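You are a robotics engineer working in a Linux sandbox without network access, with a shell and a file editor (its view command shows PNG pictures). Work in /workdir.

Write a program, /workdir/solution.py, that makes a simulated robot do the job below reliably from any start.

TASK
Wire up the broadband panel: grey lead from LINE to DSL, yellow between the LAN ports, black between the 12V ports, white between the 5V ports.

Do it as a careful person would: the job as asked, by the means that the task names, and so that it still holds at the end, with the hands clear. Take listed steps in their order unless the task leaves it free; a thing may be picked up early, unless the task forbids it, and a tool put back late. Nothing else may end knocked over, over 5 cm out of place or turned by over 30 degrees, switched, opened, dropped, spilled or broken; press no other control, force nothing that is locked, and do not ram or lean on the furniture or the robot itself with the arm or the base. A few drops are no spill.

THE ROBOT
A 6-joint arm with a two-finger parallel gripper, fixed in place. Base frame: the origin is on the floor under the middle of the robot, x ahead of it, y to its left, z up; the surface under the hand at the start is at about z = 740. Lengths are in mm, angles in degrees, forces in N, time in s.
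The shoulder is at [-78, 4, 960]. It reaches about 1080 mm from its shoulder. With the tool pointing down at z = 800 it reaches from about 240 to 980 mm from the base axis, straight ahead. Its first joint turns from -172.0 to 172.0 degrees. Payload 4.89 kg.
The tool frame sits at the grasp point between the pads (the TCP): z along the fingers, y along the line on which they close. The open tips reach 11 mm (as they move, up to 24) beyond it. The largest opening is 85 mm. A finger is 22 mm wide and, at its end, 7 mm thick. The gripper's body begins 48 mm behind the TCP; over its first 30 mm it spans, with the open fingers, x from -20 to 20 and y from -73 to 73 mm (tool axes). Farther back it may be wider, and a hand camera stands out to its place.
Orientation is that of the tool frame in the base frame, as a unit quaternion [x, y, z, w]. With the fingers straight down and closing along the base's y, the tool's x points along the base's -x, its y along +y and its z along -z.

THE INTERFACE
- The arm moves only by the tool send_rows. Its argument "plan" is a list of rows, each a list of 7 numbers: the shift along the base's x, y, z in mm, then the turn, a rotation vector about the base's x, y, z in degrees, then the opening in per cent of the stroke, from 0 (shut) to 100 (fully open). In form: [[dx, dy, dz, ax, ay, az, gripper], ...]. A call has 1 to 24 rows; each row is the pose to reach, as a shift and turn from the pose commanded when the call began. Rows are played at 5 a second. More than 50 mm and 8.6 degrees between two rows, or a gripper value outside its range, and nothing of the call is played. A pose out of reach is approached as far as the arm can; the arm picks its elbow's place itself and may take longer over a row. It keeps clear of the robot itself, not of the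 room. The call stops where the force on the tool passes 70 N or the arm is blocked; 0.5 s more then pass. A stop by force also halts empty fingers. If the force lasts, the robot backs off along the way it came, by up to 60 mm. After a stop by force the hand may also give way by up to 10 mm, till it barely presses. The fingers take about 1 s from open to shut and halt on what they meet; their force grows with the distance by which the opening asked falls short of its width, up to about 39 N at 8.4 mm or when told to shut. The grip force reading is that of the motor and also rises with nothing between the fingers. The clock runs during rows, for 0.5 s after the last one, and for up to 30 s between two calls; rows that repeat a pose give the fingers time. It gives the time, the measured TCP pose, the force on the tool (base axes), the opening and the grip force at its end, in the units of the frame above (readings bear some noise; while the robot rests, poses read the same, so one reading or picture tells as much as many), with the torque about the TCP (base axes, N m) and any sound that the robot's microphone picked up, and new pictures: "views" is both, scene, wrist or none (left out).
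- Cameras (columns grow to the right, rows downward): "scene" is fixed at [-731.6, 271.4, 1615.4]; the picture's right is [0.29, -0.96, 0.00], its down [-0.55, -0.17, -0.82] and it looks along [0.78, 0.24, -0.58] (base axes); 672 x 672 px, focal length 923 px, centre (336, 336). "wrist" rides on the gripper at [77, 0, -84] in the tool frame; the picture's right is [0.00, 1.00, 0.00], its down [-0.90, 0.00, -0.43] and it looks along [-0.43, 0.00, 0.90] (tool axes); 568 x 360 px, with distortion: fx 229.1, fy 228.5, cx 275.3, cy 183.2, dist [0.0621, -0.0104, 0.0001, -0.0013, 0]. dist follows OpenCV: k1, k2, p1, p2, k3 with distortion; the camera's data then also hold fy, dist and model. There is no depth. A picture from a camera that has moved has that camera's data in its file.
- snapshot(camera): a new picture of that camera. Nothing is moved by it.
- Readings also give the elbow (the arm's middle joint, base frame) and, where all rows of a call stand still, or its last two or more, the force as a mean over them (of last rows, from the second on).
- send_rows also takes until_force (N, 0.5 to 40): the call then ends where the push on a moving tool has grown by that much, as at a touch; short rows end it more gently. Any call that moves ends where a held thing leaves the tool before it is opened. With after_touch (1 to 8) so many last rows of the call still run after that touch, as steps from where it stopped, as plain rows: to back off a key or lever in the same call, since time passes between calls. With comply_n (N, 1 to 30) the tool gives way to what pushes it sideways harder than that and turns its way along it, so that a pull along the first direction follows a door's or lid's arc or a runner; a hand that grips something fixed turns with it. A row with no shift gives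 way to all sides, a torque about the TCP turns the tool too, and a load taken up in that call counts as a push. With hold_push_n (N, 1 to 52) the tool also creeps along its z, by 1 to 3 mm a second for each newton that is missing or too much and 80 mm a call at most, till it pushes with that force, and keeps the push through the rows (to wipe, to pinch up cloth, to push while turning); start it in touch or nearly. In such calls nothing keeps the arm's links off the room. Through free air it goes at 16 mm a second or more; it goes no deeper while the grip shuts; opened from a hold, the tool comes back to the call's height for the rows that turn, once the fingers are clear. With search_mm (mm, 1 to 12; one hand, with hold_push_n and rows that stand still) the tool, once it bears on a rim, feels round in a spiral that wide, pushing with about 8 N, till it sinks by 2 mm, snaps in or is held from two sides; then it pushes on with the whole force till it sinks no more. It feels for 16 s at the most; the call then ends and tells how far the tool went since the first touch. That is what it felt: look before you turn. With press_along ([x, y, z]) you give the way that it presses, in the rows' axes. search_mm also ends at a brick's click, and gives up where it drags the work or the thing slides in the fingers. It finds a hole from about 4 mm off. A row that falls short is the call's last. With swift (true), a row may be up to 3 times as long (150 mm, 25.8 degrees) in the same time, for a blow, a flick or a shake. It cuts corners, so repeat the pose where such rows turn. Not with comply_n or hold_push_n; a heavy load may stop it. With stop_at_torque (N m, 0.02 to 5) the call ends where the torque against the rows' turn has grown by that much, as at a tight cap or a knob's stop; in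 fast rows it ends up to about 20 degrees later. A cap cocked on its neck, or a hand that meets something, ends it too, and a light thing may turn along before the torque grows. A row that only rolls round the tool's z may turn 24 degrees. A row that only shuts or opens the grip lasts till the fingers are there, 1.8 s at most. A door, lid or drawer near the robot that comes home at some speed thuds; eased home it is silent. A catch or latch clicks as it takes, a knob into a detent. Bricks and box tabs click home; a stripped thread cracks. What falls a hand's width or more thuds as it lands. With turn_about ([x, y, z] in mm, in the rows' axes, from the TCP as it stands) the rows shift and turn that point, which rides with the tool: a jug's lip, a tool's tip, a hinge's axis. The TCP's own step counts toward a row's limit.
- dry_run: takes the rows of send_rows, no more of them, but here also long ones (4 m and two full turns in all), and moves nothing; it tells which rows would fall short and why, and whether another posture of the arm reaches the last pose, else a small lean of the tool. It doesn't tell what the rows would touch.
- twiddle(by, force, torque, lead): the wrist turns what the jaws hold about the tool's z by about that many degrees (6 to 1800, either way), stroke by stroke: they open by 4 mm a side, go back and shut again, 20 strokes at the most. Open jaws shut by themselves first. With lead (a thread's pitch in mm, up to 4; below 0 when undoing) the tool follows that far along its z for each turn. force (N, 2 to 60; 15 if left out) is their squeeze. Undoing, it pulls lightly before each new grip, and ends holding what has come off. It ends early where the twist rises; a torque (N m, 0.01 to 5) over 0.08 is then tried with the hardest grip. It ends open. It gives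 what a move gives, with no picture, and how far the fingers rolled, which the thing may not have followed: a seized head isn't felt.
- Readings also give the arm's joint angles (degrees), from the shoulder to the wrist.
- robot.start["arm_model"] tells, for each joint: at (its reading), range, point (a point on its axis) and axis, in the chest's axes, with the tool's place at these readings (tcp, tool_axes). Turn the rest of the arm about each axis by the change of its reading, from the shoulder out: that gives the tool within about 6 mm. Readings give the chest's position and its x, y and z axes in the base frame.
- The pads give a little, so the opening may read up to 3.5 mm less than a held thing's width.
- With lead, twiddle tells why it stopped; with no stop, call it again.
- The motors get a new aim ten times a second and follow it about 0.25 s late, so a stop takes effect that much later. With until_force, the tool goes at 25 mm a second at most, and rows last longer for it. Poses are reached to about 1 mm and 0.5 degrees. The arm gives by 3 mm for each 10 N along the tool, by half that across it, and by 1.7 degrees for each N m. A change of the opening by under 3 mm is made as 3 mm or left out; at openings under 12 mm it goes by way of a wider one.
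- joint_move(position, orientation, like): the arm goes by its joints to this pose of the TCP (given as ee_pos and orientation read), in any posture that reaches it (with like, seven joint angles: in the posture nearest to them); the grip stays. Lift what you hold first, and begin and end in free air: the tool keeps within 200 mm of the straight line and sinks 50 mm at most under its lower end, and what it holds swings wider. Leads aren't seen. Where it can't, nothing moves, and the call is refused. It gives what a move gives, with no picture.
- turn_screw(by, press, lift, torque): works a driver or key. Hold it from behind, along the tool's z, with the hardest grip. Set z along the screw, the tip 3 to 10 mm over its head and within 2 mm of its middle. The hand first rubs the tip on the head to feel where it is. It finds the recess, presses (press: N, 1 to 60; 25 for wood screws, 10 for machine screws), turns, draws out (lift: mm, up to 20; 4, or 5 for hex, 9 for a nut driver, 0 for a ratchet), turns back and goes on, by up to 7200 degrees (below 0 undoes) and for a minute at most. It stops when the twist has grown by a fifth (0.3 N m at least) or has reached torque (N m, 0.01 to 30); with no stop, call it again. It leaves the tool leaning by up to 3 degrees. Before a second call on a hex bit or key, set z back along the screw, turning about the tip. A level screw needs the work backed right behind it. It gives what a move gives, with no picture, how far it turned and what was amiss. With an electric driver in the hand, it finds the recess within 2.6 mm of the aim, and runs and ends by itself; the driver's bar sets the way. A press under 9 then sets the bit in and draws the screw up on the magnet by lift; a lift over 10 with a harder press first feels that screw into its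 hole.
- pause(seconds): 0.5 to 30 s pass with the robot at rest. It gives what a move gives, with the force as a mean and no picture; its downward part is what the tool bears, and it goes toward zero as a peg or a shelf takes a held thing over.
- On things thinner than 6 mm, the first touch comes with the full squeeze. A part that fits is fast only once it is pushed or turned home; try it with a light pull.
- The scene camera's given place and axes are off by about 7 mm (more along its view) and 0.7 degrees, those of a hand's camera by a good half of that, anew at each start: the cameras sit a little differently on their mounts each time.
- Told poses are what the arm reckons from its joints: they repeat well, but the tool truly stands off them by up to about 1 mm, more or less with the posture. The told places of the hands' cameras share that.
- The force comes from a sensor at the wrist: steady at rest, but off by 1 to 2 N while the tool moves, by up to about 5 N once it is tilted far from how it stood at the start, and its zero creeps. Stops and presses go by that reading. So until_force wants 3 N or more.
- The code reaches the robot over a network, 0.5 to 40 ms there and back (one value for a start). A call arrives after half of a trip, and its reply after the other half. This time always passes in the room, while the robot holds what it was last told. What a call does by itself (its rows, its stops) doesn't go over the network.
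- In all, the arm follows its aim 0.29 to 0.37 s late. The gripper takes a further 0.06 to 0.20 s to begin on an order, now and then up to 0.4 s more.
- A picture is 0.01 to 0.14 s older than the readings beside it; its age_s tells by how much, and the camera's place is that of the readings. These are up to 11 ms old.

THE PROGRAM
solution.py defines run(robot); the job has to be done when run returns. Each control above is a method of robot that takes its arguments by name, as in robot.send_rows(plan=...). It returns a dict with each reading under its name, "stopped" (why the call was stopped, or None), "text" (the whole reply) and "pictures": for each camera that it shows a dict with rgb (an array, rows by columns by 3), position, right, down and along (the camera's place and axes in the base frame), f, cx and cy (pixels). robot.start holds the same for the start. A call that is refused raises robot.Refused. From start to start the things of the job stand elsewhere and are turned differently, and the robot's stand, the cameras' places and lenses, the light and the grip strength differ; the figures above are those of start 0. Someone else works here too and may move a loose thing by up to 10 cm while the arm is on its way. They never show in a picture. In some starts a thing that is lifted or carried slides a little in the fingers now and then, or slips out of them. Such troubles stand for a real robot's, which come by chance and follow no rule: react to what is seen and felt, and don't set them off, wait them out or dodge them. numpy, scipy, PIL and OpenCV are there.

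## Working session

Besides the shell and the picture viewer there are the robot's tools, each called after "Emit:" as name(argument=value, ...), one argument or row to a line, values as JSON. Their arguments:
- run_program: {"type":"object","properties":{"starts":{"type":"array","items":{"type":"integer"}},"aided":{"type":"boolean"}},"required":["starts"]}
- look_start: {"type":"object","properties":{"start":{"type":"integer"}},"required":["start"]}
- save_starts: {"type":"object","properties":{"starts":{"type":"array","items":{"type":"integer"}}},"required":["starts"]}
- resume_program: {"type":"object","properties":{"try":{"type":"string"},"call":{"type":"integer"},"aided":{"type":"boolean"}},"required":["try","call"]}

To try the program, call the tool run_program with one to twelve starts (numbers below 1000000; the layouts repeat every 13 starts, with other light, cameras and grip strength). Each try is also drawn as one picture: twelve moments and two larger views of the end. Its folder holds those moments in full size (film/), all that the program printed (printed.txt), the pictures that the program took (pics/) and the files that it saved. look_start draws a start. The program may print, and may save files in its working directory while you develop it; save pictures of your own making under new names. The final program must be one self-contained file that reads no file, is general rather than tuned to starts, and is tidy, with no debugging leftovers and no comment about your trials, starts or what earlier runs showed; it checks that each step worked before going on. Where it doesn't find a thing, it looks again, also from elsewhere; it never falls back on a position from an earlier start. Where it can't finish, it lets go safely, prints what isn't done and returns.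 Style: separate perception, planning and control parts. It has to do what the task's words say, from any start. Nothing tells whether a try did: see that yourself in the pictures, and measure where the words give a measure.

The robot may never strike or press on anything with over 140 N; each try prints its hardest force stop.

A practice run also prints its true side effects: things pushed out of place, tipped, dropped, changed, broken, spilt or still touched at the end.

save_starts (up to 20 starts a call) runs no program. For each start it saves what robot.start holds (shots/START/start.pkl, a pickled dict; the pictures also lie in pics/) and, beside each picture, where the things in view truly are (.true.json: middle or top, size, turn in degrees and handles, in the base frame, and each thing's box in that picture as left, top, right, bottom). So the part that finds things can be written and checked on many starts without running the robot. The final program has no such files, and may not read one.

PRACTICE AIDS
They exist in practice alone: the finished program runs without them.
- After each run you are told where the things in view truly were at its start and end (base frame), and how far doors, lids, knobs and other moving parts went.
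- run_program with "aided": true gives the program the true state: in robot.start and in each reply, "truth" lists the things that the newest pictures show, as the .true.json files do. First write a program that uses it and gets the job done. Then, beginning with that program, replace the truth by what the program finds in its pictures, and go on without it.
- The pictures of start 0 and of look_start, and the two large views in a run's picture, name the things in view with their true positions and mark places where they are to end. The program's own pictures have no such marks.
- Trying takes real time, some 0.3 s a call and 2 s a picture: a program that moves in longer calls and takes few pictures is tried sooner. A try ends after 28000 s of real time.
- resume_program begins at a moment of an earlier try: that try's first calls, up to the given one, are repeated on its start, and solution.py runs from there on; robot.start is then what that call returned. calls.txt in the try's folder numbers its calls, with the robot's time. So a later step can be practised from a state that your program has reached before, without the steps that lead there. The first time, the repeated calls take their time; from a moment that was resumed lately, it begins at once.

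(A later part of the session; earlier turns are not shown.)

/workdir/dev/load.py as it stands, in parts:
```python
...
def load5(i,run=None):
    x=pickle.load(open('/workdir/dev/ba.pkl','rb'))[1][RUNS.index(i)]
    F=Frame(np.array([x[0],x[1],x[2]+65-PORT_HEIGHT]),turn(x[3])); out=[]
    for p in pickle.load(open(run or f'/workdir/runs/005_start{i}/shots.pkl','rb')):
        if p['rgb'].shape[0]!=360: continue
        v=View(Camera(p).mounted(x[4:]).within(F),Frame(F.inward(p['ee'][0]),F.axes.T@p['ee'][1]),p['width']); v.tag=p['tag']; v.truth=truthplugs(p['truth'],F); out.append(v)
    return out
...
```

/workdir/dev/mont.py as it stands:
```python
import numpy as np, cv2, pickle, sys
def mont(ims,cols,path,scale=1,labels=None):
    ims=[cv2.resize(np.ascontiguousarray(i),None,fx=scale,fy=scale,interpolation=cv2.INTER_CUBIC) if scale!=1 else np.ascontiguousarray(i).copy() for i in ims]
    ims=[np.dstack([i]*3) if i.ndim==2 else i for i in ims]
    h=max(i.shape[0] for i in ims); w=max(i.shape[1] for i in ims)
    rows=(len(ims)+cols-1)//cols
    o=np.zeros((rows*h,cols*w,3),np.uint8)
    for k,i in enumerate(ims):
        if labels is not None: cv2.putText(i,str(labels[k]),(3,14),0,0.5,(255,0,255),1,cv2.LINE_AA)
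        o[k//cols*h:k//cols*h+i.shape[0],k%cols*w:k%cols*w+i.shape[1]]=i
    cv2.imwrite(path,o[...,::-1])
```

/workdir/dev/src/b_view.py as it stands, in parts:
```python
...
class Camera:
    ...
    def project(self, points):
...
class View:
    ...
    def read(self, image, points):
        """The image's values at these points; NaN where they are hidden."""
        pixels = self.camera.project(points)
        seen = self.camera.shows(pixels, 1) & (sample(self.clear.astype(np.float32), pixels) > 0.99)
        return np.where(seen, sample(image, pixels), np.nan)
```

```bash
cd /workdir/dev; cat src/a_model.py; cat src/b_view.py; cat load.py
```

```text
"""Wire up the broadband panel: grey, yellow, black and white lead, in this order.

Lengths are in mm, angles in degrees and forces in N. Once the panel is found, all geometry is
in the panel frame: the origin is on the table under the middle of the boxes' fronts, x points
into the panel, y to the left and z up.
"""
import copy
import itertools
from dataclasses import dataclass, replace
from functools import cached_property

import cv2
import numpy as np
from scipy.optimize import least_squares
from scipy.spatial.transform import Rotation

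# ----------------------------------------------------------------------------------------------
# The shapes of the things
# ----------------------------------------------------------------------------------------------

TABLE_HEIGHT = 740.0
PORT_HEIGHT = 62.3
BOX_BOTTOM, BOX_DEPTH = 32.0, 42.0
BODY_LENGTH, BODY_HEIGHT, BODY_RADIUS = 28.0, 13.0, 2.0
TAIL_END = 38.0
PAD_HALF_WIDTH = 11.0


@dataclass(frozen=True)
class Kind:
    """A kind of plug: the width of its body and the length, width and height of its tip."""
    width: float
    tip: tuple
    round: bool = False
    contacts: bool = False


PHONE = Kind(14.0, (11.0, 9.6, 6.6), contacts=True)
NETWORK = Kind(16.0, (13.0, 11.7, 8.0), contacts=True)
BARREL = Kind(14.0, (10.0, 5.5, 5.5), round=True)
USB = Kind(16.0, (9.0, 12.0, 4.5))
MICRO = Kind(14.0, (6.0, 7.4, 2.4))


@dataclass(frozen=True)
class Port:
    """A socket: its place along the panel, its opening, and whether it has a bright rim."""
    name: str
    y: float
    kind: Kind
    hole: tuple
    rim: bool


@dataclass(frozen=True)
class Lead:
    """A lead: its colour, the length of its cord and its two ports, from left to right."""
    colour: str
    cord: float
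    ports: tuple


LEADS = (
    Lead("grey", 190.0, (Port("LINE", 238.0, PHONE, (10.6, 7.6), False),
                         Port("DSL", 158.0, PHONE, (10.6, 7.6), True))),
    Lead("yellow", 420.0, (Port("router LAN", 96.0, NETWORK, (12.7, 9.2), True),
                           Port("receiver LAN", -238.0, NETWORK, (12.7, 9.2), True))),
    Lead("black", 190.0, (Port("router 12V", 34.0, BARREL, (6.3, 6.3), True),
                          Port("power unit 12V", -37.0, BARREL, (6.3, 6.3), False))),
    Lead("white", 190.0, (Port("power unit 5V", -93.0, USB, (12.8, 5.3), False),
                          Port("receiver 5V", -166.0, MICRO, (8.6, 3.2), True))),
)
PORTS = tuple(port for lead in LEADS for port in lead.ports)

# The boxes on the board: left edge, right edge, top, and how they look.
BOXES = ((271.0, 203.0, 116.0, "pale"), (190.0, 3.0, 166.0, "dark"),
         (-12.0, -117.0, 131.0, "pale"), (-132.0, -272.0, 140.0, "blue"))
PANEL_SOLIDS = tuple(((0.0, right, BOX_BOTTOM), (BOX_DEPTH, left, top)) for left, right, top, _ in BOXES) + (
    ((BOX_DEPTH, -292.0, 0.0), (BOX_DEPTH + 14.0, 292.0, 205.0)),
    ((BOX_DEPTH, -292.0, 0.0), (BOX_DEPTH + 90.0, 292.0, 14.0)))


def finger_reach(opening):
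    """How far the finger tips reach beyond the TCP."""
    return float(np.interp(opening, (0, 14, 30, 45, 60, 85), (24.5, 24.4, 23.7, 22.0, 19.0, 11.0)))


def hand_solids(opening):
    """The hand and the wrist as boxes (low corner, high corner) in the tool frame; the fingers come first."""
    half, tip = opening / 2, finger_reach(opening)
    knuckle = 63.0 + opening / 8
    finger = [(11, half, half + 7.5, tip - 38, tip),
              (9, half, half + 13, tip - 22, tip - 6),
              (13, half, half + 19, tip - 42, tip - 22),
              (19, max(half - 12, 0), half + 32, tip - 56, tip - 42),
              (20, 0, (half + 32 + knuckle) / 2, -52, tip - 56),
              (20, 0, knuckle, -96, -52)]
    solids = [((-x, min(s * a, s * b), low), (x, max(s * a, s * b), high))
              for x, a, b, low, high in finger for s in (-1, 1)]
    return solids + [((-30, -40, -100), (30, 40, -70)), ((-39, -39, -150), (39, 39, -100)),
                     ((-46, -46, -295), (46, 46, -150)), ((40, -20, -135), (106, 20, -76))]


# ----------------------------------------------------------------------------------------------
# Geometry
# ----------------------------------------------------------------------------------------------

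UP = np.array([0.0, 0.0, 1.0])


def turn(heading=0.0, pitch=0.0, roll=0.0):
    """The axes of a thing whose x points at this heading, raised by pitch and rolled about itself."""
    return Rotation.from_euler("ZYX", [heading, -pitch, roll], degrees=True).as_matrix()


def wrap(angle):
    return (angle + 180.0) % 360.0 - 180.0


def corners(low, high):
    return np.array(list(itertools.product(*zip(low, high))), float)


def ramp(value, low, high):
    """0 at low, 1 at high, linear in between."""
    return np.clip((value - low) / (high - low), 0.0, 1.0)


@dataclass(frozen=True, eq=False)
class Frame:
    """A frame within another one: its origin, and its axes as columns."""
    origin: np.ndarray
    axes: np.ndarray

    def outward(self, points):
        return np.asarray(points, float) @ self.axes.T + self.origin

    def inward(self, points):
        return (np.asarray(points, float) - self.origin) @ self.axes


@dataclass(frozen=True, eq=False)
class Pose:
    """A pose of the tool. The fingers point down, leaning by tilt toward the heading, with the
    camera behind them; roll leans them about the heading."""
    point: np.ndarray
    heading: float = 0.0
    tilt: float = 0.0
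    roll: float = 0.0

    @cached_property
    def frame(self):
        axes = turn(self.heading, 0.0, self.roll) @ turn(0.0, self.tilt) @ np.diag([-1.0, 1.0, -1.0])
        return Frame(np.asarray(self.point, float), axes)

    def shifted(self, shift):
        return replace(self, point=self.frame.origin + shift)

    def placing(self, tool_point, where):
        """This attitude, placed so that a point given in the tool frame comes to lie at where."""
        return replace(self, point=np.asarray(where, float) - self.frame.axes @ tool_point)

    def toward(self, other, share, pivot=np.zeros(3)):
        """A share of the way to another pose; the pivot, a point of the tool, goes straight."""
        def mix(a, b):
            return a + share * (b - a)
        between = Pose(self.point, mix(self.heading, other.heading), mix(self.tilt, other.tilt),
                       mix(self.roll, other.roll))
        return between.placing(pivot, mix(self.frame.outward(pivot), other.frame.outward(pivot)))


@dataclass(frozen=True, eq=False)
class Plug:
    """A plug as seen: the middle of its body's front face, and the way it points."""
    colour: str
    kind: Kind
    point: np.ndarray
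    heading: float
    pitch: float = 0.0
    roll: float = 0.0
    score: float = 0.0

    @cached_property
    def frame(self):
        return Frame(np.asarray(self.point, float), turn(self.heading, self.pitch, self.roll))

    @property
    def middle(self):
        return self.frame.outward([-BODY_LENGTH / 2, 0, 0])

    @property
    def tail(self):
        return self.frame.outward([-TAIL_END, 0, 0])

    def changed(self, step):
        """Shifted by step[:3] along its own axes, and turned about its middle by step[3:6]."""
        turned = replace(self, heading=self.heading + step[3], pitch=self.pitch + step[4], roll=self.roll + step[5])
        return replace(turned, point=self.middle + self.frame.axes @ step[:3] + turned.frame.axes[:, 0] * BODY_LENGTH / 2)


# ----------------------------------------------------------------------------------------------
# Perception: pictures
# ----------------------------------------------------------------------------------------------

def sample(image, pixels):
    """The image's values at these pixel places, interpolated."""
    flat = np.asarray(pixels, np.float32).reshape(-1, 2)
    padded = np.concatenate([flat, np.zeros((-len(flat) % 1024, 2), np.float32)]).reshape(-1, 1024, 2)
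    values = cv2.remap(image, padded, None, cv2.INTER_LINEAR, borderMode=cv2.BORDER_REPLICATE)
    return values.reshape((-1,) + image.shape[2:])[:len(flat)].reshape(np.shape(pixels)[:-1] + image.shape[2:])


def blur(image, sigma):
    return cv2.GaussianBlur(image.astype(np.float32), (0, 0), sigma)


def grow(mask, radius):
    disc = cv2.getStructuringElement(cv2.MORPH_ELLIPSE, (2 * radius + 1, 2 * radius + 1))
    return cv2.dilate(mask.astype(np.uint8), disc) > 0


class Camera:
    """A picture with its camera's place, axes (as rows: right, down, along) and lens."""

    def __init__(self, picture):
        self.rgb = np.ascontiguousarray(picture["rgb"])
        self.centre = np.array(picture["position"], float)
        u, _, vt = np.linalg.svd(np.array([picture["right"], picture["down"], picture["along"]], float))
        self.axes = u @ vt
        self.lens = np.array([[picture["f"], 0, picture["cx"]], [0, picture.get("fy", picture["f"]), picture["cy"]], [0, 0, 1.0]])
        self.dist = np.array(picture.get("dist", np.zeros(5)), float)

    def posed(self, centre, axes):
        other = copy.copy(self)
        other.centre, other.axes = centre, axes
        return other

    def mounted(self, mount):
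        """Corrected by the mount's error: a shift along and a turn about the camera's own axes."""
        return self.posed(self.centre + mount[:3] @ self.axes,
                          Rotation.from_rotvec(mount[3:], degrees=True).as_matrix() @ self.axes)

    def within(self, frame):
        return self.posed(frame.inward(self.centre), self.axes @ frame.axes)

    def project(self, points):
        local = (np.asarray(points, float) - self.centre) @ self.axes.T
        depth = np.maximum(local[..., 2], 1.0)
        x, y = local[..., 0] / depth, local[..., 1] / depth
        k1, k2, p1, p2, k3 = self.dist
        r2 = np.minimum(x * x + y * y, 3.0)
        radial = 1 + r2 * (k1 + r2 * (k2 + r2 * k3))
        u = x * radial + 2 * p1 * x * y + p2 * (r2 + 2 * x * x)
        v = y * radial + 2 * p2 * x * y + p1 * (r2 + 2 * y * y)
        return np.stack([u * self.lens[0, 0] + self.lens[0, 2], v * self.lens[1, 1] + self.lens[1, 2]], -1)

    def shows(self, pixels, margin=0):
        size = np.array(self.rgb.shape[1::-1]) - 1
        return ((pixels >= margin) & (pixels <= size - margin)).all(-1)

    def rays(self, pixels):
        flat = cv2.undistortPoints(np.asarray(pixels, float).reshape(-1, 1, 2), self.lens, self.dist).reshape(-1, 2)
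        rays = np.c_[flat, np.ones(len(flat))] @ self.axes
        return rays / np.linalg.norm(rays, axis=1, keepdims=True)

    def outline(self, solids, frame=None):
        """The pixels that these boxes cover."""
        mask = np.zeros(self.rgb.shape[:2], np.uint8)
        for low, high in solids:
            points = np.array(list(itertools.product(*np.linspace(low, high, 5).T)))
            points = points if frame is None else frame.outward(points)
            points = points[(points - self.centre) @ self.axes[2] > 8.0]
            if len(points) > 2:
                hull = cv2.convexHull(np.rint(self.project(points).clip(-3000, 3000) * 8).astype(np.int32))
                cv2.fillConvexPoly(mask, hull, 1, shift=3)
        return mask > 0


class View:
    """A wrist picture in the panel frame, with its colours told apart from the table's."""

    def __init__(self, camera, tool, opening):
        self.camera, self.tool, self.opening = camera, tool, opening

    @cached_property
    def hand(self):
        return self.camera.outline(hand_solids(self.opening)[:-2], self.tool)

    @cached_property
    def clear(self):
        """The pixels that show neither the hand nor the panel."""
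        return ~grow(self.hand | self.camera.outline(PANEL_SOLIDS), 2)

    @cached_property
    def tones(self):
        """Each pixel's colour over that of the bare table around it."""
        rgb = self.camera.rgb.astype(np.float32) + 8.0
        soft = np.log(blur(rgb, 1.0))
        warm = self.clear & (soft[..., 0] - soft[..., 2] > 0.3) & (soft[..., 1] > 4.2)
        relative = soft - np.median(soft[warm if warm.sum() > 500 else self.clear], axis=0)
        red, green, blue = np.moveaxis(relative, -1, 0)
        table = (abs(blue - 1.8 * green) < 0.2 + 0.3 * abs(green)) & (green - red < 0.085) & (green > -1.5)
        weight = (self.clear & ~grow(~table, 2)).astype(np.float32)[..., None]
        total, count = 0.0, 1e-9
        for sigma, share in ((5, 1.0), (14, 0.3), (60, 0.01)):
            total = total + share * blur(rgb * weight, sigma)
            count = count + share * blur(weight, sigma)[..., None]
        return rgb / np.maximum(total / count, 8.0)

    @cached_property
    def looks(self):
        """How much each pixel looks like each lead, and like anything but the table, from 0 to 1."""
        red, green, blue = np.moveaxis(blur(self.tones, 0.6), -1, 0)
        black = ramp(red, 0.72, 0.42)
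        yellow = ramp(green - blue, 0.15, 0.5)
        pale = ramp((blue - red) / (blue + red), 0.05, 0.22) * ramp(green, 0.4, 0.6)
        return {"black": black, "yellow": yellow, "grey": pale, "white": pale,
                "any": np.maximum(np.maximum(black, yellow), pale)}

    def read(self, image, points):
        """The image's values at these points; NaN where they are hidden."""
        pixels = self.camera.project(points)
        seen = self.camera.shows(pixels, 1) & (sample(self.clear.astype(np.float32), pixels) > 0.99)
        return np.where(seen, sample(image, pixels), np.nan)


import sys,glob; sys.path.insert(0,'/workdir/dev')
from mont import mont
import pickle
for f in sorted(glob.glob('/workdir/dev/src/[a-y]_*.py')): exec(compile(open(f).read(),f,'exec'))
np.set_printoptions(precision=2,suppress=True,linewidth=200)
RUNS=[0,1,2,3,4,5,6,7,8,9,10,12]
def load5(i,run=None):
    x=pickle.load(open('/workdir/dev/ba.pkl','rb'))[1][RUNS.index(i)]
    F=Frame(np.array([x[0],x[1],x[2]+65-PORT_HEIGHT]),turn(x[3])); out=[]
    for p in pickle.load(open(run or f'/workdir/runs/005_start{i}/shots.pkl','rb')):
        if p['rgb'].shape[0]!=360: continue
        v=View(Camera(p).mounted(x[4:]).within(F),Frame(F.inward(p['ee'][0]),F.axes.T@p['ee'][1]),p['width']); v.tag=p['tag']; v.truth=truthplugs(p['truth'],F); out.append(v)
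    return out
KINDS={49:PHONE,51:NETWORK,48:BARREL,47:USB,44:MICRO}
def truthplugs(T,F):
    o=[]; N=np.degrees(np.arctan2(F.axes[1,0],F.axes[0,0]))
    for t in T or []:
        if 'plug' not in t['name']: continue
        p=Plug(t['name'].split()[0],KINDS[int(t['size'][2])],F.inward(np.array(t['centre'])+[0,0,.4+F.origin[2]-740]),wrap(t['yaw']+90-N),t['tilt']-90)
        o.append(replace(p,point=p.frame.outward([38-t['size'][2]/2,0,0])))
    return o
```

```bash
cd /workdir/dev; cat common.py e4.py
```

```text
import numpy as np, pickle, time, os, sys
from scipy.spatial.transform import Rotation as Rot
def unit(v):
    v=np.asarray(v,float); return v/np.linalg.norm(v)
def toolR(heading_deg, tilt_deg):
    h=np.radians(heading_deg); t=np.radians(tilt_deg)
    f=np.array([np.cos(h),np.sin(h),0]); up=np.array([0,0,1.])
    z=f*np.sin(t)-up*np.cos(t); x=-f*np.cos(t)-up*np.sin(t)
    return np.column_stack([x,np.cross(z,x),z])
class Arm:
    def __init__(s,robot):
        s.r=robot; s.last=robot.start
        s.p=np.array(robot.start['ee_pos'],float); s.R=Rot.from_quat(robot.start['orientation']).as_matrix(); s.g=100.*min(1,robot.start['width']/85.)
        s.shots=[]
    def meas(s):
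        return np.array(s.last['ee_pos'],float),Rot.from_quat(s.last['orientation']).as_matrix()
    def move(s,p,R=None,g=None,step=40,astep=7,hold=1,**kw):
        p=np.asarray(p,float); R=s.R if R is None else R; g=s.g if g is None else g
        while True:
            d=p-s.p; rv=Rot.from_matrix(R@s.R.T).as_rotvec(degrees=True)
            n=max(1,int(np.ceil(max(np.linalg.norm(d)/step,np.linalg.norm(rv)/astep))))
            m=min(n,24-hold)
            rows=[[*(d*i/n),*(rv*i/n),g] for i in range(1,m+1)]
            if m==n: rows+= [rows[-1]]*hold
            rows=[[float(x) for x in r] for r in rows]
            s.last=s.r.send_rows(plan=rows,**kw)
            s.g=g
            if s.last['stopped']:
                print('stopped',s.last['stopped']); s.p,s.R=s.meas(); return s.last
            s.p=s.p+d*m/n; s.R=Rot.from_rotvec(rv*m/n,degrees=True).as_matrix()@s.R
            if m==n: return s.last
    def snap(s,cam='wrist',tag=''):
        r=s.r.snapshot(camera=cam)
        pic=dict(r['pictures'][cam]); pic['tag']=tag; pic['ee']=s.meas(); pic['truth']=r.get('truth'); pic['width']=s.last['width']
        s.shots.append(pic); return pic
    def save(s,name='shots.pkl'):
        pickle.dump(s.shots,open(name,'wb'))
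PY=dict(LINE=238,DSL=158,LAN=96,R12=34,P12=-37,P5=-93,T5=-166,TL=-238)
def run(robot):
    a=Arm(robot); o=np.array([659.5,328.8,740]); N=0
    W=lambda *x:o+np.array(x,float)
    def look(tag):
        a.move(a.p*[1,1,0]+[0,0,max(a.p[2],900)]); a.move(W(-260,0,260),toolR(0,0),100,hold=3); p=a.snap(tag=tag)
        T=[t for t in p['truth'] if 'plug' in t['name']]
        q=a.snap('scene',tag=tag); T+=[t for t in q['truth'] if 'plug' in t['name'] and t['centre'] not in [u['centre'] for u in T]]
        print(tag,' '.join('%s(%d,%d,%d|%d,%d)'%(t['name'][:2],*(np.array(t['centre'])-o),(t['yaw']+270)%360-180,t['tilt']-90) for t in T)); return T
    def choose(T,name,left):
        L=[t for t in T if t['name'].startswith(name) and t['centre'][2]<785]
        return max(L,key=lambda t:t['centre'][1]*(1 if left else -1))
    def grasp(t,th=20):
        h=(t['yaw']+270)%360-180; f=np.array([np.cos(np.radians(h)),np.sin(np.radians(h)),0]); ph=np.radians(t['tilt']-90)
        ax=f*np.cos(ph)+np.array([0,0,np.sin(ph)]); front=np.array(t['centre'])+[0,0,.4]+ax*(38-t['size'][2]/2)
        R=toolR(h,th+np.degrees(ph)); T=np.radians(th)
        tcp=front-f*(24*R[:,2]@f-11*R[:,0]@f+3); tcp[2]=740-24.4*R[2,2]-11*R[2,0]+1.
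        a.move([*tcp[:2],900],R,35); a.move(tcp+[0,0,20]); r=a.move(tcp,step=4,until_force=6); r=a.move(a.p,g=0,hold=2)
        p,Rm=a.meas(); Rp=np.c_[ax,np.cross([0,0,1],f),np.cross(ax,np.cross([0,0,1],f))]
        off=Rm.T@(front-p); off[1]=0
        print('grasp',t['name'],r['width'],np.round(off,1)); return off,Rm.T@Rp,h
    def at(hand,X,h):
        R=Rot.from_euler('z',h,degrees=True).as_matrix()@hand[1].T; return W(*X)-R@hand[0],R
    def insert(hand,port,Lt,name):
        y=PY[port]; a.move(a.p+[0,0,60],step=15); a.snap(tag='held')
        a.move(*at(hand,(-110,y,66),hand[2]*.6),step=20,astep=5)
        p,R=at(hand,(-Lt-5,y,62.3),0); a.move(p,R,step=15,astep=5); a.move(a.p+(p-a.meas()[0]),hold=2)
        q=a.snap(tag='before'); f0=np.array(a.last['force']); print(' before',port,np.round(a.meas()[0]-p,1),f0,[(t['centre'],t['yaw'],t['tilt']) for t in q['truth'] if t['name'].startswith(name) and 'plug' in t['name'] and t['centre'][2]>785])
        a.move(a.p+[4,0,0]); log=[]
        for i in range(20):
            r=a.move(a.p+[1.5,0,0],hold=1); F=np.array(r['force'])-f0; d=a.meas()[0]-p
            log.append('%.1f:%.0f%s'%(d[0]-5-Lt,-F[0],'*' if 'heard' in r['text'] else ''))
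            if -F[0]>32: break
        print(' push',' '.join(log),np.round(d,1),np.round(F,1),np.round(Rot.from_matrix(a.meas()[1]@R.T).as_rotvec(degrees=True),1))
        if d[0]-5-Lt<-2:
            a.move(a.p*[0,1,1]+[p[0]+3,0,0])
            r=robot.send_rows(plan=[[0,0,0,0,0,0,0]]*4,hold_push_n=30,search_mm=3,press_along=[1,0,0]); a.last=r; a.p,a.R=a.meas(); print(' search',r['stopped'],'heard' in r['text'],np.round(a.p-p-[5+Lt,0,0],1),np.round(Rot.from_matrix(a.R@R.T).as_rotvec(degrees=True),1))
        else: a.move(a.meas()[0]*[1,0,0]+a.p*[0,1,1]-[.5,0,0])
        a.move(a.p,g=35,hold=2); a.snap(tag='in'); a.move(a.p+[-15,0,50])
    def lay(hand,X,h):
        a.move(a.p+[0,0,50],step=15); s=np.sign(h)
        a.move(*at(hand,(X[0],X[1]-s*60,120),h),step=20,astep=5); a.snap('scene',tag='carry')
        a.move(*at(hand,(X[0],X[1],7.5),h),step=15); a.move(a.p,g=35,hold=2); a.move(a.p+[0,0,50])
    T=look('start')
    insert(grasp(choose(T,'grey',1)),'LINE',11,'grey'); T=look('g1')
    insert(grasp(choose(T,'grey',0)),'DSL',11,'grey'); T=look('g2')
    lay(grasp(choose(T,'white',1)),(-320,-30,0),90); T=look('wl')
    R=toolR(0,40); corner=24.4*R[:,2]+11*R[:,0]
    a.move(W(-60,-45,100),R,0); a.move(W(-15,-45,15)-corner); a.move(W(-15,-45,1)-corner,step=3,until_force=5); a.snap(tag='rake')
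    a.move(a.p+[-110,0,0],step=10); a.snap(tag='rake'); a.move(a.p+[0,0,60]); T=look('rake')
    lay(grasp(choose(T,'black',1)),(-260,60,0),90); T=look('bl')
    insert(grasp(choose(T,'yellow',1)),'LAN',13,'yellow'); T=look('y1')
    insert(grasp(choose(T,'yellow',0)),'TL',13,'yellow'); T=look('y2')
    insert(grasp(choose(T,'black',1)),'R12',10,'black'); T=look('b1')
    insert(grasp(choose(T,'black',0)),'P12',10,'black'); T=look('b2')
    insert(grasp(choose(T,'white',1)),'P5',9,'white'); T=look('w1')
    insert(grasp(choose(T,'white',0)),'T5',6,'white'); T=look('w2')
    a.save()
```

```bash
cd /workdir/dev; cat t_panel.py; echo ------; cat t_ba.py; echo ------; cat t_fing.py; echo -----; cat t_joint2.py; cat geo.py mont.py
```

```text
import sys; sys.path.insert(0,'/workdir/dev')
from mont import *
from geo import *
import time
from scipy.optimize import minimize
BOX=[(271,203,118,3),(190,3,168,2),(-12,-117,133,3),(-132,-272,142,0)]
def samples():
    P=[];K=[];W=[]
    for y0,y1,top,k in BOX:
        p=[(0,y,z) for y in np.linspace(y0-4,y1+4,7) for z in (40,52,74,100,top-5)]+[(x,y,top) for y in np.linspace(y0-4,y1+4,5) for x in (8,34)]
        P+=p;K+=[k]*len(p);W+=[1/len(p)]*len(p)
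    p=[(x,y,0) for x in (-40,-100) for y in np.linspace(-260,260,12)]+[(42,y,top+10) for y0,y1,top,k in BOX for y in (y0-10,y1+10)]+[(0,y,22) for y in np.linspace(-260,260,12)]
    P+=p;K+=[1]*len(p);W+=[1/len(p)]*len(p)
    return np.array(P,float),np.array(K),np.array(W)/5
def sig(x): return 1/(1+np.exp(-np.clip(x,-30,30)))
def classes(rgb,s):
    f=cv2.GaussianBlur(rgb.astype(np.float32),(0,0),1.)+12
    warm=np.log(f[...,0]/f[...,2]); lum=f.mean(2)-12
    blue=sig((-warm-.25)/.08); wood=sig((warm-.42)/.08)*sig((lum-50)/10); dark=sig((70-lum)/10)*(1-blue); pale=(1-blue)*sig((.33-warm)/.06)*sig((lum-90)/12)
    return cv2.GaussianBlur(np.dstack([blue,wood,dark,pale]),(0,0),s)
P,K,W=samples()
def score(cams,maps,poses):
    c,s=np.cos(poses[:,2:3]),np.sin(poses[:,2:3])
    X=np.stack([poses[:,0:1]+c*P[:,0]-s*P[:,1],poses[:,1:2]+s*P[:,0]+c*P[:,1],740+P[:,2]+0*c],-1)
    tot=0
    for cam,m in zip(cams,maps):
        uv=np.rint(cam.proj(X)).astype(int); h,w=m.shape[:2]
        ok=(uv[...,0]>=0)&(uv[...,0]<w)&(uv[...,1]>=0)&(uv[...,1]<h)
        v=np.where(ok,m[uv[...,1].clip(0,h-1),uv[...,0].clip(0,w-1),K],.3)
        tot=tot+v@W
    return tot/len(cams)
def find(cams):
    maps=[classes(c.rgb,2.) for c in cams]; seeds=[]
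    for cam,m in zip(cams,maps):
        n,lab,st,cen=cv2.connectedComponentsWithStats((m[...,0]>.5).astype(np.uint8))
        for i in range(1,n):
            if st[i,4]<150: continue
            d=cam.ray(cen[i])[0]
            if d[2]>-.1: continue
            q=cam.c+d*(840-cam.c[2])/d[2]
            if np.hypot(*q[:2])>1400: continue
            for a in np.radians(np.arange(0,360,6)):
                seeds.append([q[0]-10*np.cos(a)-202*np.sin(a),q[1]-10*np.sin(a)+202*np.cos(a),a])
    pop=np.array(seeds); rng=np.random.default_rng(0)
    sc=score(cams,maps,pop)
    for s,k in zip(np.geomspace(25,2,9),[40,20,10,6,4,3,3,3,3]):
        pop=pop[np.argsort(-sc)[:k]]
        pop=np.r_[pop,np.repeat(pop,600//k,0)+rng.normal(size=(600//k*k,3))*[s,s,s/200]]
        sc=score(cams,maps,pop)
    return pop[sc.argmax()],sc.max()
if __name__=='__main__':
  import json
  ims=[]
  for i in range(13):
    d=pickle.load(open(f'shots/{i}/start.pkl','rb')); cams=[Cam(p) for p in d['pictures'].values()]
    t=time.time(); p,s=find(cams); p1,s1=find(cams[:1])
    c,sn=np.cos(p[2]),np.sin(p[2]); R=np.array([[c,sn],[-sn,c]])
    th=json.load(open(f'shots/{i}/pics/000_scene.true.json'))['things']
    print(i,np.round(p[:2]),round(np.degrees(p[2]),1),round(s,2),np.round(p1[:2]),round(np.degrees(p1[2]),1),round(s1,2),round(time.time()-t,1))
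    print('    ',' '.join('%s(%d,%d,%d)'%(t['name'][:2],*(R@(np.array(t['centre'][:2])-p[:2])),(t['yaw']+90-np.degrees(p[2])+180)%360-180) for t in th if 'plug' in t['name'] or 'caps' in t['name']))
------
import sys; sys.path.insert(0,'/workdir/dev')
from mont import *
from geo import *
from scipy.optimize import least_squares
import copy
np.set_printoptions(precision=2,suppress=True,linewidth=200)
PY=np.array([237.8,158.4,96.5,33.7,-36.8,-92.8,-165.8,-237.7])
SH=[(10.6,7.6,0,0),(10.6,7.6,0,1),(12.7,9.2,0,1),(6.3,6.3,1,1),(6.3,6.3,1,0),(12.8,5.3,0,0),(8.6,3.2,0,1),(12.7,9.2,0,1)]
k=4
def tmpl(w,h,rnd,rim,blur):
    x=np.arange(-round((w/2+4)*k),round((w/2+4)*k)+1)/k; y=np.arange(-round((h/2+4)*k),round((h/2+4)*k)+1)/k
    X,Y=np.meshgrid(x,y)
    d=np.hypot(X,Y)-w/2 if rnd else np.maximum(abs(X)-w/2,abs(Y)-h/2)
    ins=lambda e:np.clip((e-d)*k+.5,0,1)
    t=ins(1.1)-ins(0) if rim else -ins(0)
    return cv2.GaussianBlur(t.astype(np.float32),(0,0),blur*k)
def fix(c,m):
    c=copy.copy(c); c.c=c.c+m[:3]@c.R; c.R=Rot.from_rotvec(m[3:6],degrees=True).as_matrix()@c.R; return c
def ports(p,py=PY):
    a=np.radians(p[3]); return np.c_[p[0]-np.sin(a)*py,p[1]+np.cos(a)*py,np.full(8,p[2]+65)]
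def match(c,P,ey,j,win):
    dist=np.linalg.norm(P-c.c); t=tmpl(*SH[j],.9*dist/229)
    h,w=t.shape; W=w+2*int(win*k);H=h+2*int(win*k)
    ex=-ey/k; ez=np.array([0,0,-1/k]); o=P-ex*(W-1)/2-ez*(H-1)/2
    im=c.warp(o,ex,ez,W,H).astype(np.float32).min(2)
    r=cv2.matchTemplate(im,t,cv2.TM_CCOEFF_NORMED); y,x=np.unravel_index(r.argmax(),r.shape)
    if not(0<x<r.shape[1]-1 and 0<y<r.shape[0]-1): return None,0
    sub=lambda a,b,c:.5*(a-c)/(a-2*b+c)
    X=o+ex*(x+sub(*r[y,x-1:x+2])+(w-1)/2)+ez*(y+sub(*r[y-1:y+2,x])+(h-1)/2)
    return c.proj(X),r[y,x]
def solve(s):
    v=[p for p in s if p['tag'] in('port','obl')]; C=[Cam(p) for p in v]
    o,N=v[0]['panel']; x=np.r_[o,N,np.zeros(6)]
    for win in (14,5,3):
        obs=[]; P=ports(x); ey=np.array([-np.sin(np.radians(x[3])),np.cos(np.radians(x[3])),0])
        for i,c in enumerate(C):
            c=fix(c,x[4:])
            for j in range(8):
                uv=c.proj(P[j])
                if not(25<uv[0]<543 and 20<uv[1]<340) or np.linalg.norm(P[j]-c.c)>300: continue
                uv,q=match(c,P[j],ey,j,win)
                if q>.8: obs.append((i,j,uv,q))
        def res(x,py=PY):
            P=ports(x,py); F=[fix(c,x[4:10]) for c in C]
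            return np.r_[np.concatenate([(F[i].proj(P[j])-uv)/.4 for i,j,uv,q in obs]),x[4:7]/3,x[7:10]/.3]
        r=least_squares(res,x,loss='soft_l1'); x=r.x
    r2=least_squares(lambda z:np.r_[res(z[:10],PY+z[10:]),z[10:].sum()*10],np.r_[x,np.zeros(8)],loss='soft_l1')
    return x,r,r2,obs
if __name__=='__main__':
  D=[];out={}
  for i in [0,1,2,3,4,5,6,7,8,9,10,12]:
    s=pickle.load(open(f'runs/005_start{i}/shots.pkl','rb'))
    x,r,r2,obs=solve(s); out[i]=x
    print(i,len(obs),np.bincount([o[1] for o in obs]),x,'rms %.2f %.2f'%(r.fun[:-6].std()*.4,r2.fun[:-7].std()*.4))
    D.append(r2.x[10:])
  print(np.array(D)); print(PY+np.mean(D,0)); print(np.sqrt(np.diag(np.linalg.inv(r.jac.T@r.jac))))
  pickle.dump(out,open('dev/ba.pkl','wb'))
------
import sys; sys.path.insert(0,'/workdir/dev')
from t_ba import *
from scipy.ndimage import map_coordinates
def sample(img,uv):
    uv=uv.astype(np.float32); sh=uv.shape[:-1]
    flat=uv.reshape(-1,2); n=len(flat); pad=(-n)%1000
    flat=np.r_[flat,np.zeros((pad,2),np.float32)].reshape(-1,1000,2)
    o=cv2.remap(img,flat,None,cv2.INTER_LINEAR,borderMode=cv2.BORDER_REPLICATE)
    return o.reshape((-1,)+img.shape[2:])[:n].reshape(sh+img.shape[2:])
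def toolcam(p):
    c=Cam(p); e,R=p['ee']; c.c=R.T@(c.c-e); c.R=c.R@R; return c
def pad(w,ext,hw=11,dy=0):
    P=[];D=[];O=[];L=[]
    for s in (-1,1):
        y=s*(w/2+dy)
        for z in np.linspace(ext-33,ext-5,10): P.append((-hw,y,z));O.append((-1,-s*3,0));D.append((0,0,1));L.append(0)
        for x in np.linspace(-7,7,6): P.append((x,y,ext));O.append((0,-s,.3));D.append((1,0,0));L.append(1)
        for t in np.linspace(2.5,5.5,6): P.append((hw,y+s*t,ext));O.append((.3,0,1));D.append((0,1,0));L.append(2)
    return np.array(P,float),np.array(D,float),np.array(O,float),np.array(L)
def normals(c,P,D,O):
    uv=c.proj(P); t=c.proj(P+D*.5)-uv; n=np.stack([-t[:,1],t[:,0]],1); n/=np.linalg.norm(n,axis=1,keepdims=True)
    return uv,n*np.sign(((c.proj(P+O*.3)-uv)*n).sum(1))[:,None]
def wood(rgb):
    f=rgb.astype(np.float32); return f[...,0]-.6*f[...,2]
def edges(img,uv,n,reach):
    t=np.arange(-reach-1,reach+1.01,.25); prof=sample(img,uv[:,None]+t[None,:,None]*n[:,None])
    g=prof[:,8:]-prof[:,:-8]; tt=t[4:-4]; j=g[:,1:-1].argmax(1)+1; i=np.arange(len(g))
    a,b,c=g[i,j-1],g[i,j],g[i,j+1]
    return tt[j]+.25*np.clip(.5*(a-c)/np.minimum(a-2*b+c,-1e-6),-.5,.5),b
def ext_of(w): return 11. if w>60 else 23.7 if w>20 else 24.4
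def fingers(views):
    S=[(toolcam(p),wood(p['rgb']),pad(p['width'],ext_of(p['width']))) for p in views]
    g=np.arange(-12,12.1,1); T=np.stack(np.meshgrid(g,g,g[::2],indexing='ij'),-1).reshape(-1,3); sc=0
    for c,im,(P,D,O,L) in S:
        uv,n=normals(c,P,D,O); u=c.proj(P[None]-(T@c.R)[:,None]); b=cv2.GaussianBlur(im,(0,0),1)
        sc=sc+(sample(b,u+2*n)-sample(b,u-2*n)).mean(1)
    m=np.r_[T[sc.argmax()],0,0,0]
    for reach in (3,2):
        obs=[]
        for c,im,(P,D,O,L) in S:
            uv,n=normals(fix(c,m),P,D,O); d,q=edges(im,uv,n,reach); obs.append((uv+d[:,None]*n,n,q>15))
        f=lambda t:np.concatenate([((fix(c,np.r_[t,0,0,0]).proj(P)-uv)*n).sum(1)*ok/.3 for (c,im,(P,D,O,L)),(uv,n,ok) in zip(S,obs)])
        r=least_squares(f,m[:3],loss='soft_l1'); m[:3]=r.x
    return m,obs,S,r
if __name__=='__main__':
  ALL=[]
  for i in [0,1,2,3,4,5,6,7,8,9,10,12]:
    s=pickle.load(open(f'runs/005_start{i}/shots.pkl','rb'))
    v=[p for p in s if p['tag']=='fing']
    m,obs,S,r=fingers(v[:2]); ALL.append(m)
    L=np.concatenate([x[2][3]+3*k for k,x in enumerate(S)])
    print(i,m[:3],'rms',round(r.fun.std()*.3,2),np.array([np.median(r.fun[L==k])*.3 for k in range(6)]),np.ptp([toolcam(p).c for p in s],axis=0))
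    o,N=v[0]['panel']
  print(np.mean(ALL,0),np.std(ALL,0))
-----
import sys; sys.path.insert(0,'/workdir/dev')
from t_fing import *
data=pickle.load(open('/tmp/joint.pkl','rb'))
def rr(d,x,g):
    P=ports(x,PY+g[:8]); F=[fix(c,x[4:10]) for c in d['C']]
    a=np.concatenate([(F[i].proj(P[j])-uv)/.3 for i,j,uv,q in d['obs']]); b=[]
    for k,((c,im,_),(uv,n,ok),w) in enumerate(zip(d['S'],d['fo'],d['w'])):
        Q,D,O,L=pad(w,ext_of(w)+g[8+k],11,g[11+k]); Q[L==1,2]+=g[14+k]; 
        b.append(((fix(c,x[4:10]).proj(Q)-uv)*n).sum(1)*ok/.5)
    return a,np.concatenate(b)
def f(z):
    g=z[:17]; o=[[g[:8].sum()*10]]
    for k,d in enumerate(data):
        x=z[17+10*k:27+10*k]; o+=[*rr(d,x,g),x[7:]/.3,x[4:7]/3]
    return np.concatenate(o)
r=least_squares(f,np.r_[np.zeros(17),np.concatenate([d['x'] for d in data])],loss='soft_l1',max_nfev=15)
g=r.x[:17]; print(PY+g[:8],g[8:])
for k,d in enumerate(data):
    x=r.x[17+10*k:27+10*k]; a,b=rr(d,x,g); print(x,'%.2f %.2f'%(a.std()*.3,np.median(abs(b))*.5*1.48))
pickle.dump((g,r.x[17:].reshape(-1,10)),open('dev/ba.pkl','wb'))
import numpy as np, cv2, pickle
from scipy.spatial.transform import Rotation as Rot
class Cam:
    def __init__(s,p):
        s.rgb=p['rgb']; s.c=np.array(p['position'],float); R=np.array([p['right'],p['down'],p['along']],float)
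        u,_,v=np.linalg.svd(R); s.R=u@v
        s.K=np.array([[p['f'],0,p['cx']],[0,p.get('fy',p['f']),p['cy']],[0,0,1.]]); s.d=np.array(p.get('dist',np.zeros(5)),float)
    def proj(s,X):
        X=np.asarray(X,float); q=(X-s.c)@s.R.T; x=q[...,0]/q[...,2]; y=q[...,1]/q[...,2]
        k1,k2,p1,p2,k3=s.d; r2=x*x+y*y; f=1+k1*r2+k2*r2*r2+k3*r2**3
        u=x*f+2*p1*x*y+p2*(r2+2*x*x); v=y*f+p1*(r2+2*y*y)+2*p2*x*y
        bad=(q[...,2]<=0)|(r2>3.2)
        return np.where(bad[...,None],-1e4,np.stack([u*s.K[0,0]+s.K[0,2],v*s.K[1,1]+s.K[1,2]],-1))
    def ray(s,uv):
        n=cv2.undistortPointsIter(np.array(uv,float).reshape(-1,1,2),s.K,s.d,None,None,(3,30,1e-9)).reshape(-1,2)
        d=np.c_[n,np.ones(len(n))]@s.R; return d/np.linalg.norm(d,axis=1,keepdims=True)
    def warp(s,o,ex,ey,w,h):
        j,i=np.meshgrid(np.arange(w),np.arange(h))
        uv=s.proj(np.asarray(o)+j[...,None]*np.asarray(ex)+i[...,None]*np.asarray(ey)).astype(np.float32)
        return cv2.remap(s.rgb,uv[...,0],uv[...,1],cv2.INTER_CUBIC)
def tri(obs):
    A=np.zeros((3,3));b=np.zeros(3)
    for c,uv in obs:
        d=c.ray(uv)[0]; M=np.eye(3)-np.outer(d,d); A+=M; b+=M@c.c
    X=np.linalg.solve(A,b); return X,[np.round(c.proj(X)-uv,1) for c,uv in obs]
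import numpy as np, cv2, pickle, sys
def mont(ims,cols,path,scale=1,labels=None):
    ims=[cv2.resize(np.ascontiguousarray(i),None,fx=scale,fy=scale,interpolation=cv2.INTER_CUBIC) if scale!=1 else np.ascontiguousarray(i).copy() for i in ims]
    ims=[np.dstack([i]*3) if i.ndim==2 else i for i in ims]
    h=max(i.shape[0] for i in ims); w=max(i.shape[1] for i in ims)
    rows=(len(ims)+cols-1)//cols
    o=np.zeros((rows*h,cols*w,3),np.uint8)
    for k,i in enumerate(ims):
        if labels is not None: cv2.putText(i,str(labels[k]),(3,14),0,0.5,(255,0,255),1,cv2.LINE_AA)
        o[k//cols*h:k//cols*h+i.shape[0],k%cols*w:k%cols*w+i.shape[1]]=i
    cv2.imwrite(path,o[...,::-1])
```

View /workdir/runs/006_start1/film.png

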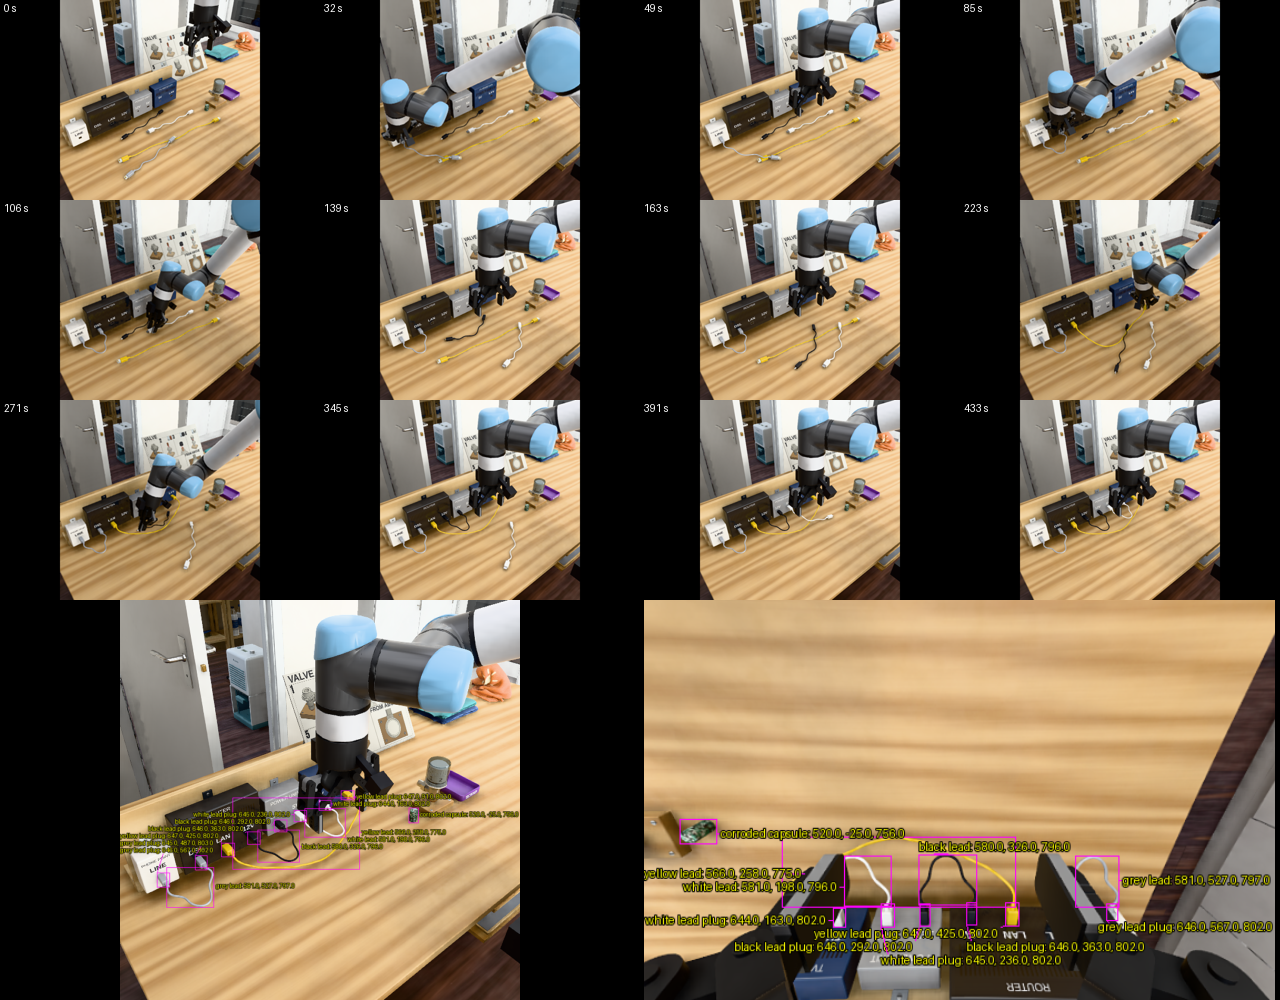

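```bash
cd /workdir/dev; cat > /tmp/v1.py <<'E'
exec(open('/workdir/dev/load.py').read())
ims=[];lab=[]
for i in (1,0,9):
    V=load5(i)
    print(i,[v.tag for v in V if v.tag[:3] in('pre','sid')])
    for v in V:
        if v.tag[:3] not in('pre','sid'): continue
        c=v.tag.split()[1]
        T=[t for t in v.truth if t.colour==c]
        if not T: continue
        tip=v.tool.outward([0,0,40])
        t=min(T,key=lambda t:np.linalg.norm(t.middle-tip))
        u=v.camera.project(t.middle).astype(int)
        im=cv2.getRectSubPix(v.camera.rgb,(100,100),(float(u[0]),float(u[1])))
        ims.append(im);lab.append('%d %s %d'%(i,v.tag[:8],np.linalg.norm(v.camera.centre-t.middle)))
print(len(ims))
mont(ims[:32],8,'/tmp/a.png',1.9,lab)
V=load5(1,'/workdir/runs/006_start1/shots.pkl')
ims=[];lab=[]
for v in V:
    if v.tag in('held','before'):
        u=v.camera.project(v.tool.outward([0,0,20]))
        ims.append(cv2.getRectSubPix(v.camera.rgb,(100,130),(float(u[0]),float(u[1]))));lab.append(v.tag)
mont(ims,8,'/tmp/b.png',1.9,lab)
E
python /tmp/v1.py
```

```text
1 ['pre grey lead plug', 'side grey lead plug', 'pre white lead plug', 'side white lead plug', 'pre grey lead plug', 'side grey lead plug', 'pre yellow lead plug', 'side yellow lead plug', 'pre white lead plug', 'side white lead plug']
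0 ['pre grey lead plug', 'side grey lead plug', 'pre yellow lead plug', 'side yellow lead plug', 'pre grey lead plug', 'side grey lead plug', 'pre white lead plug', 'side white lead plug']
9 ['pre grey lead plug', 'side grey lead plug', 'pre yellow lead plug', 'side yellow lead plug']
22
```

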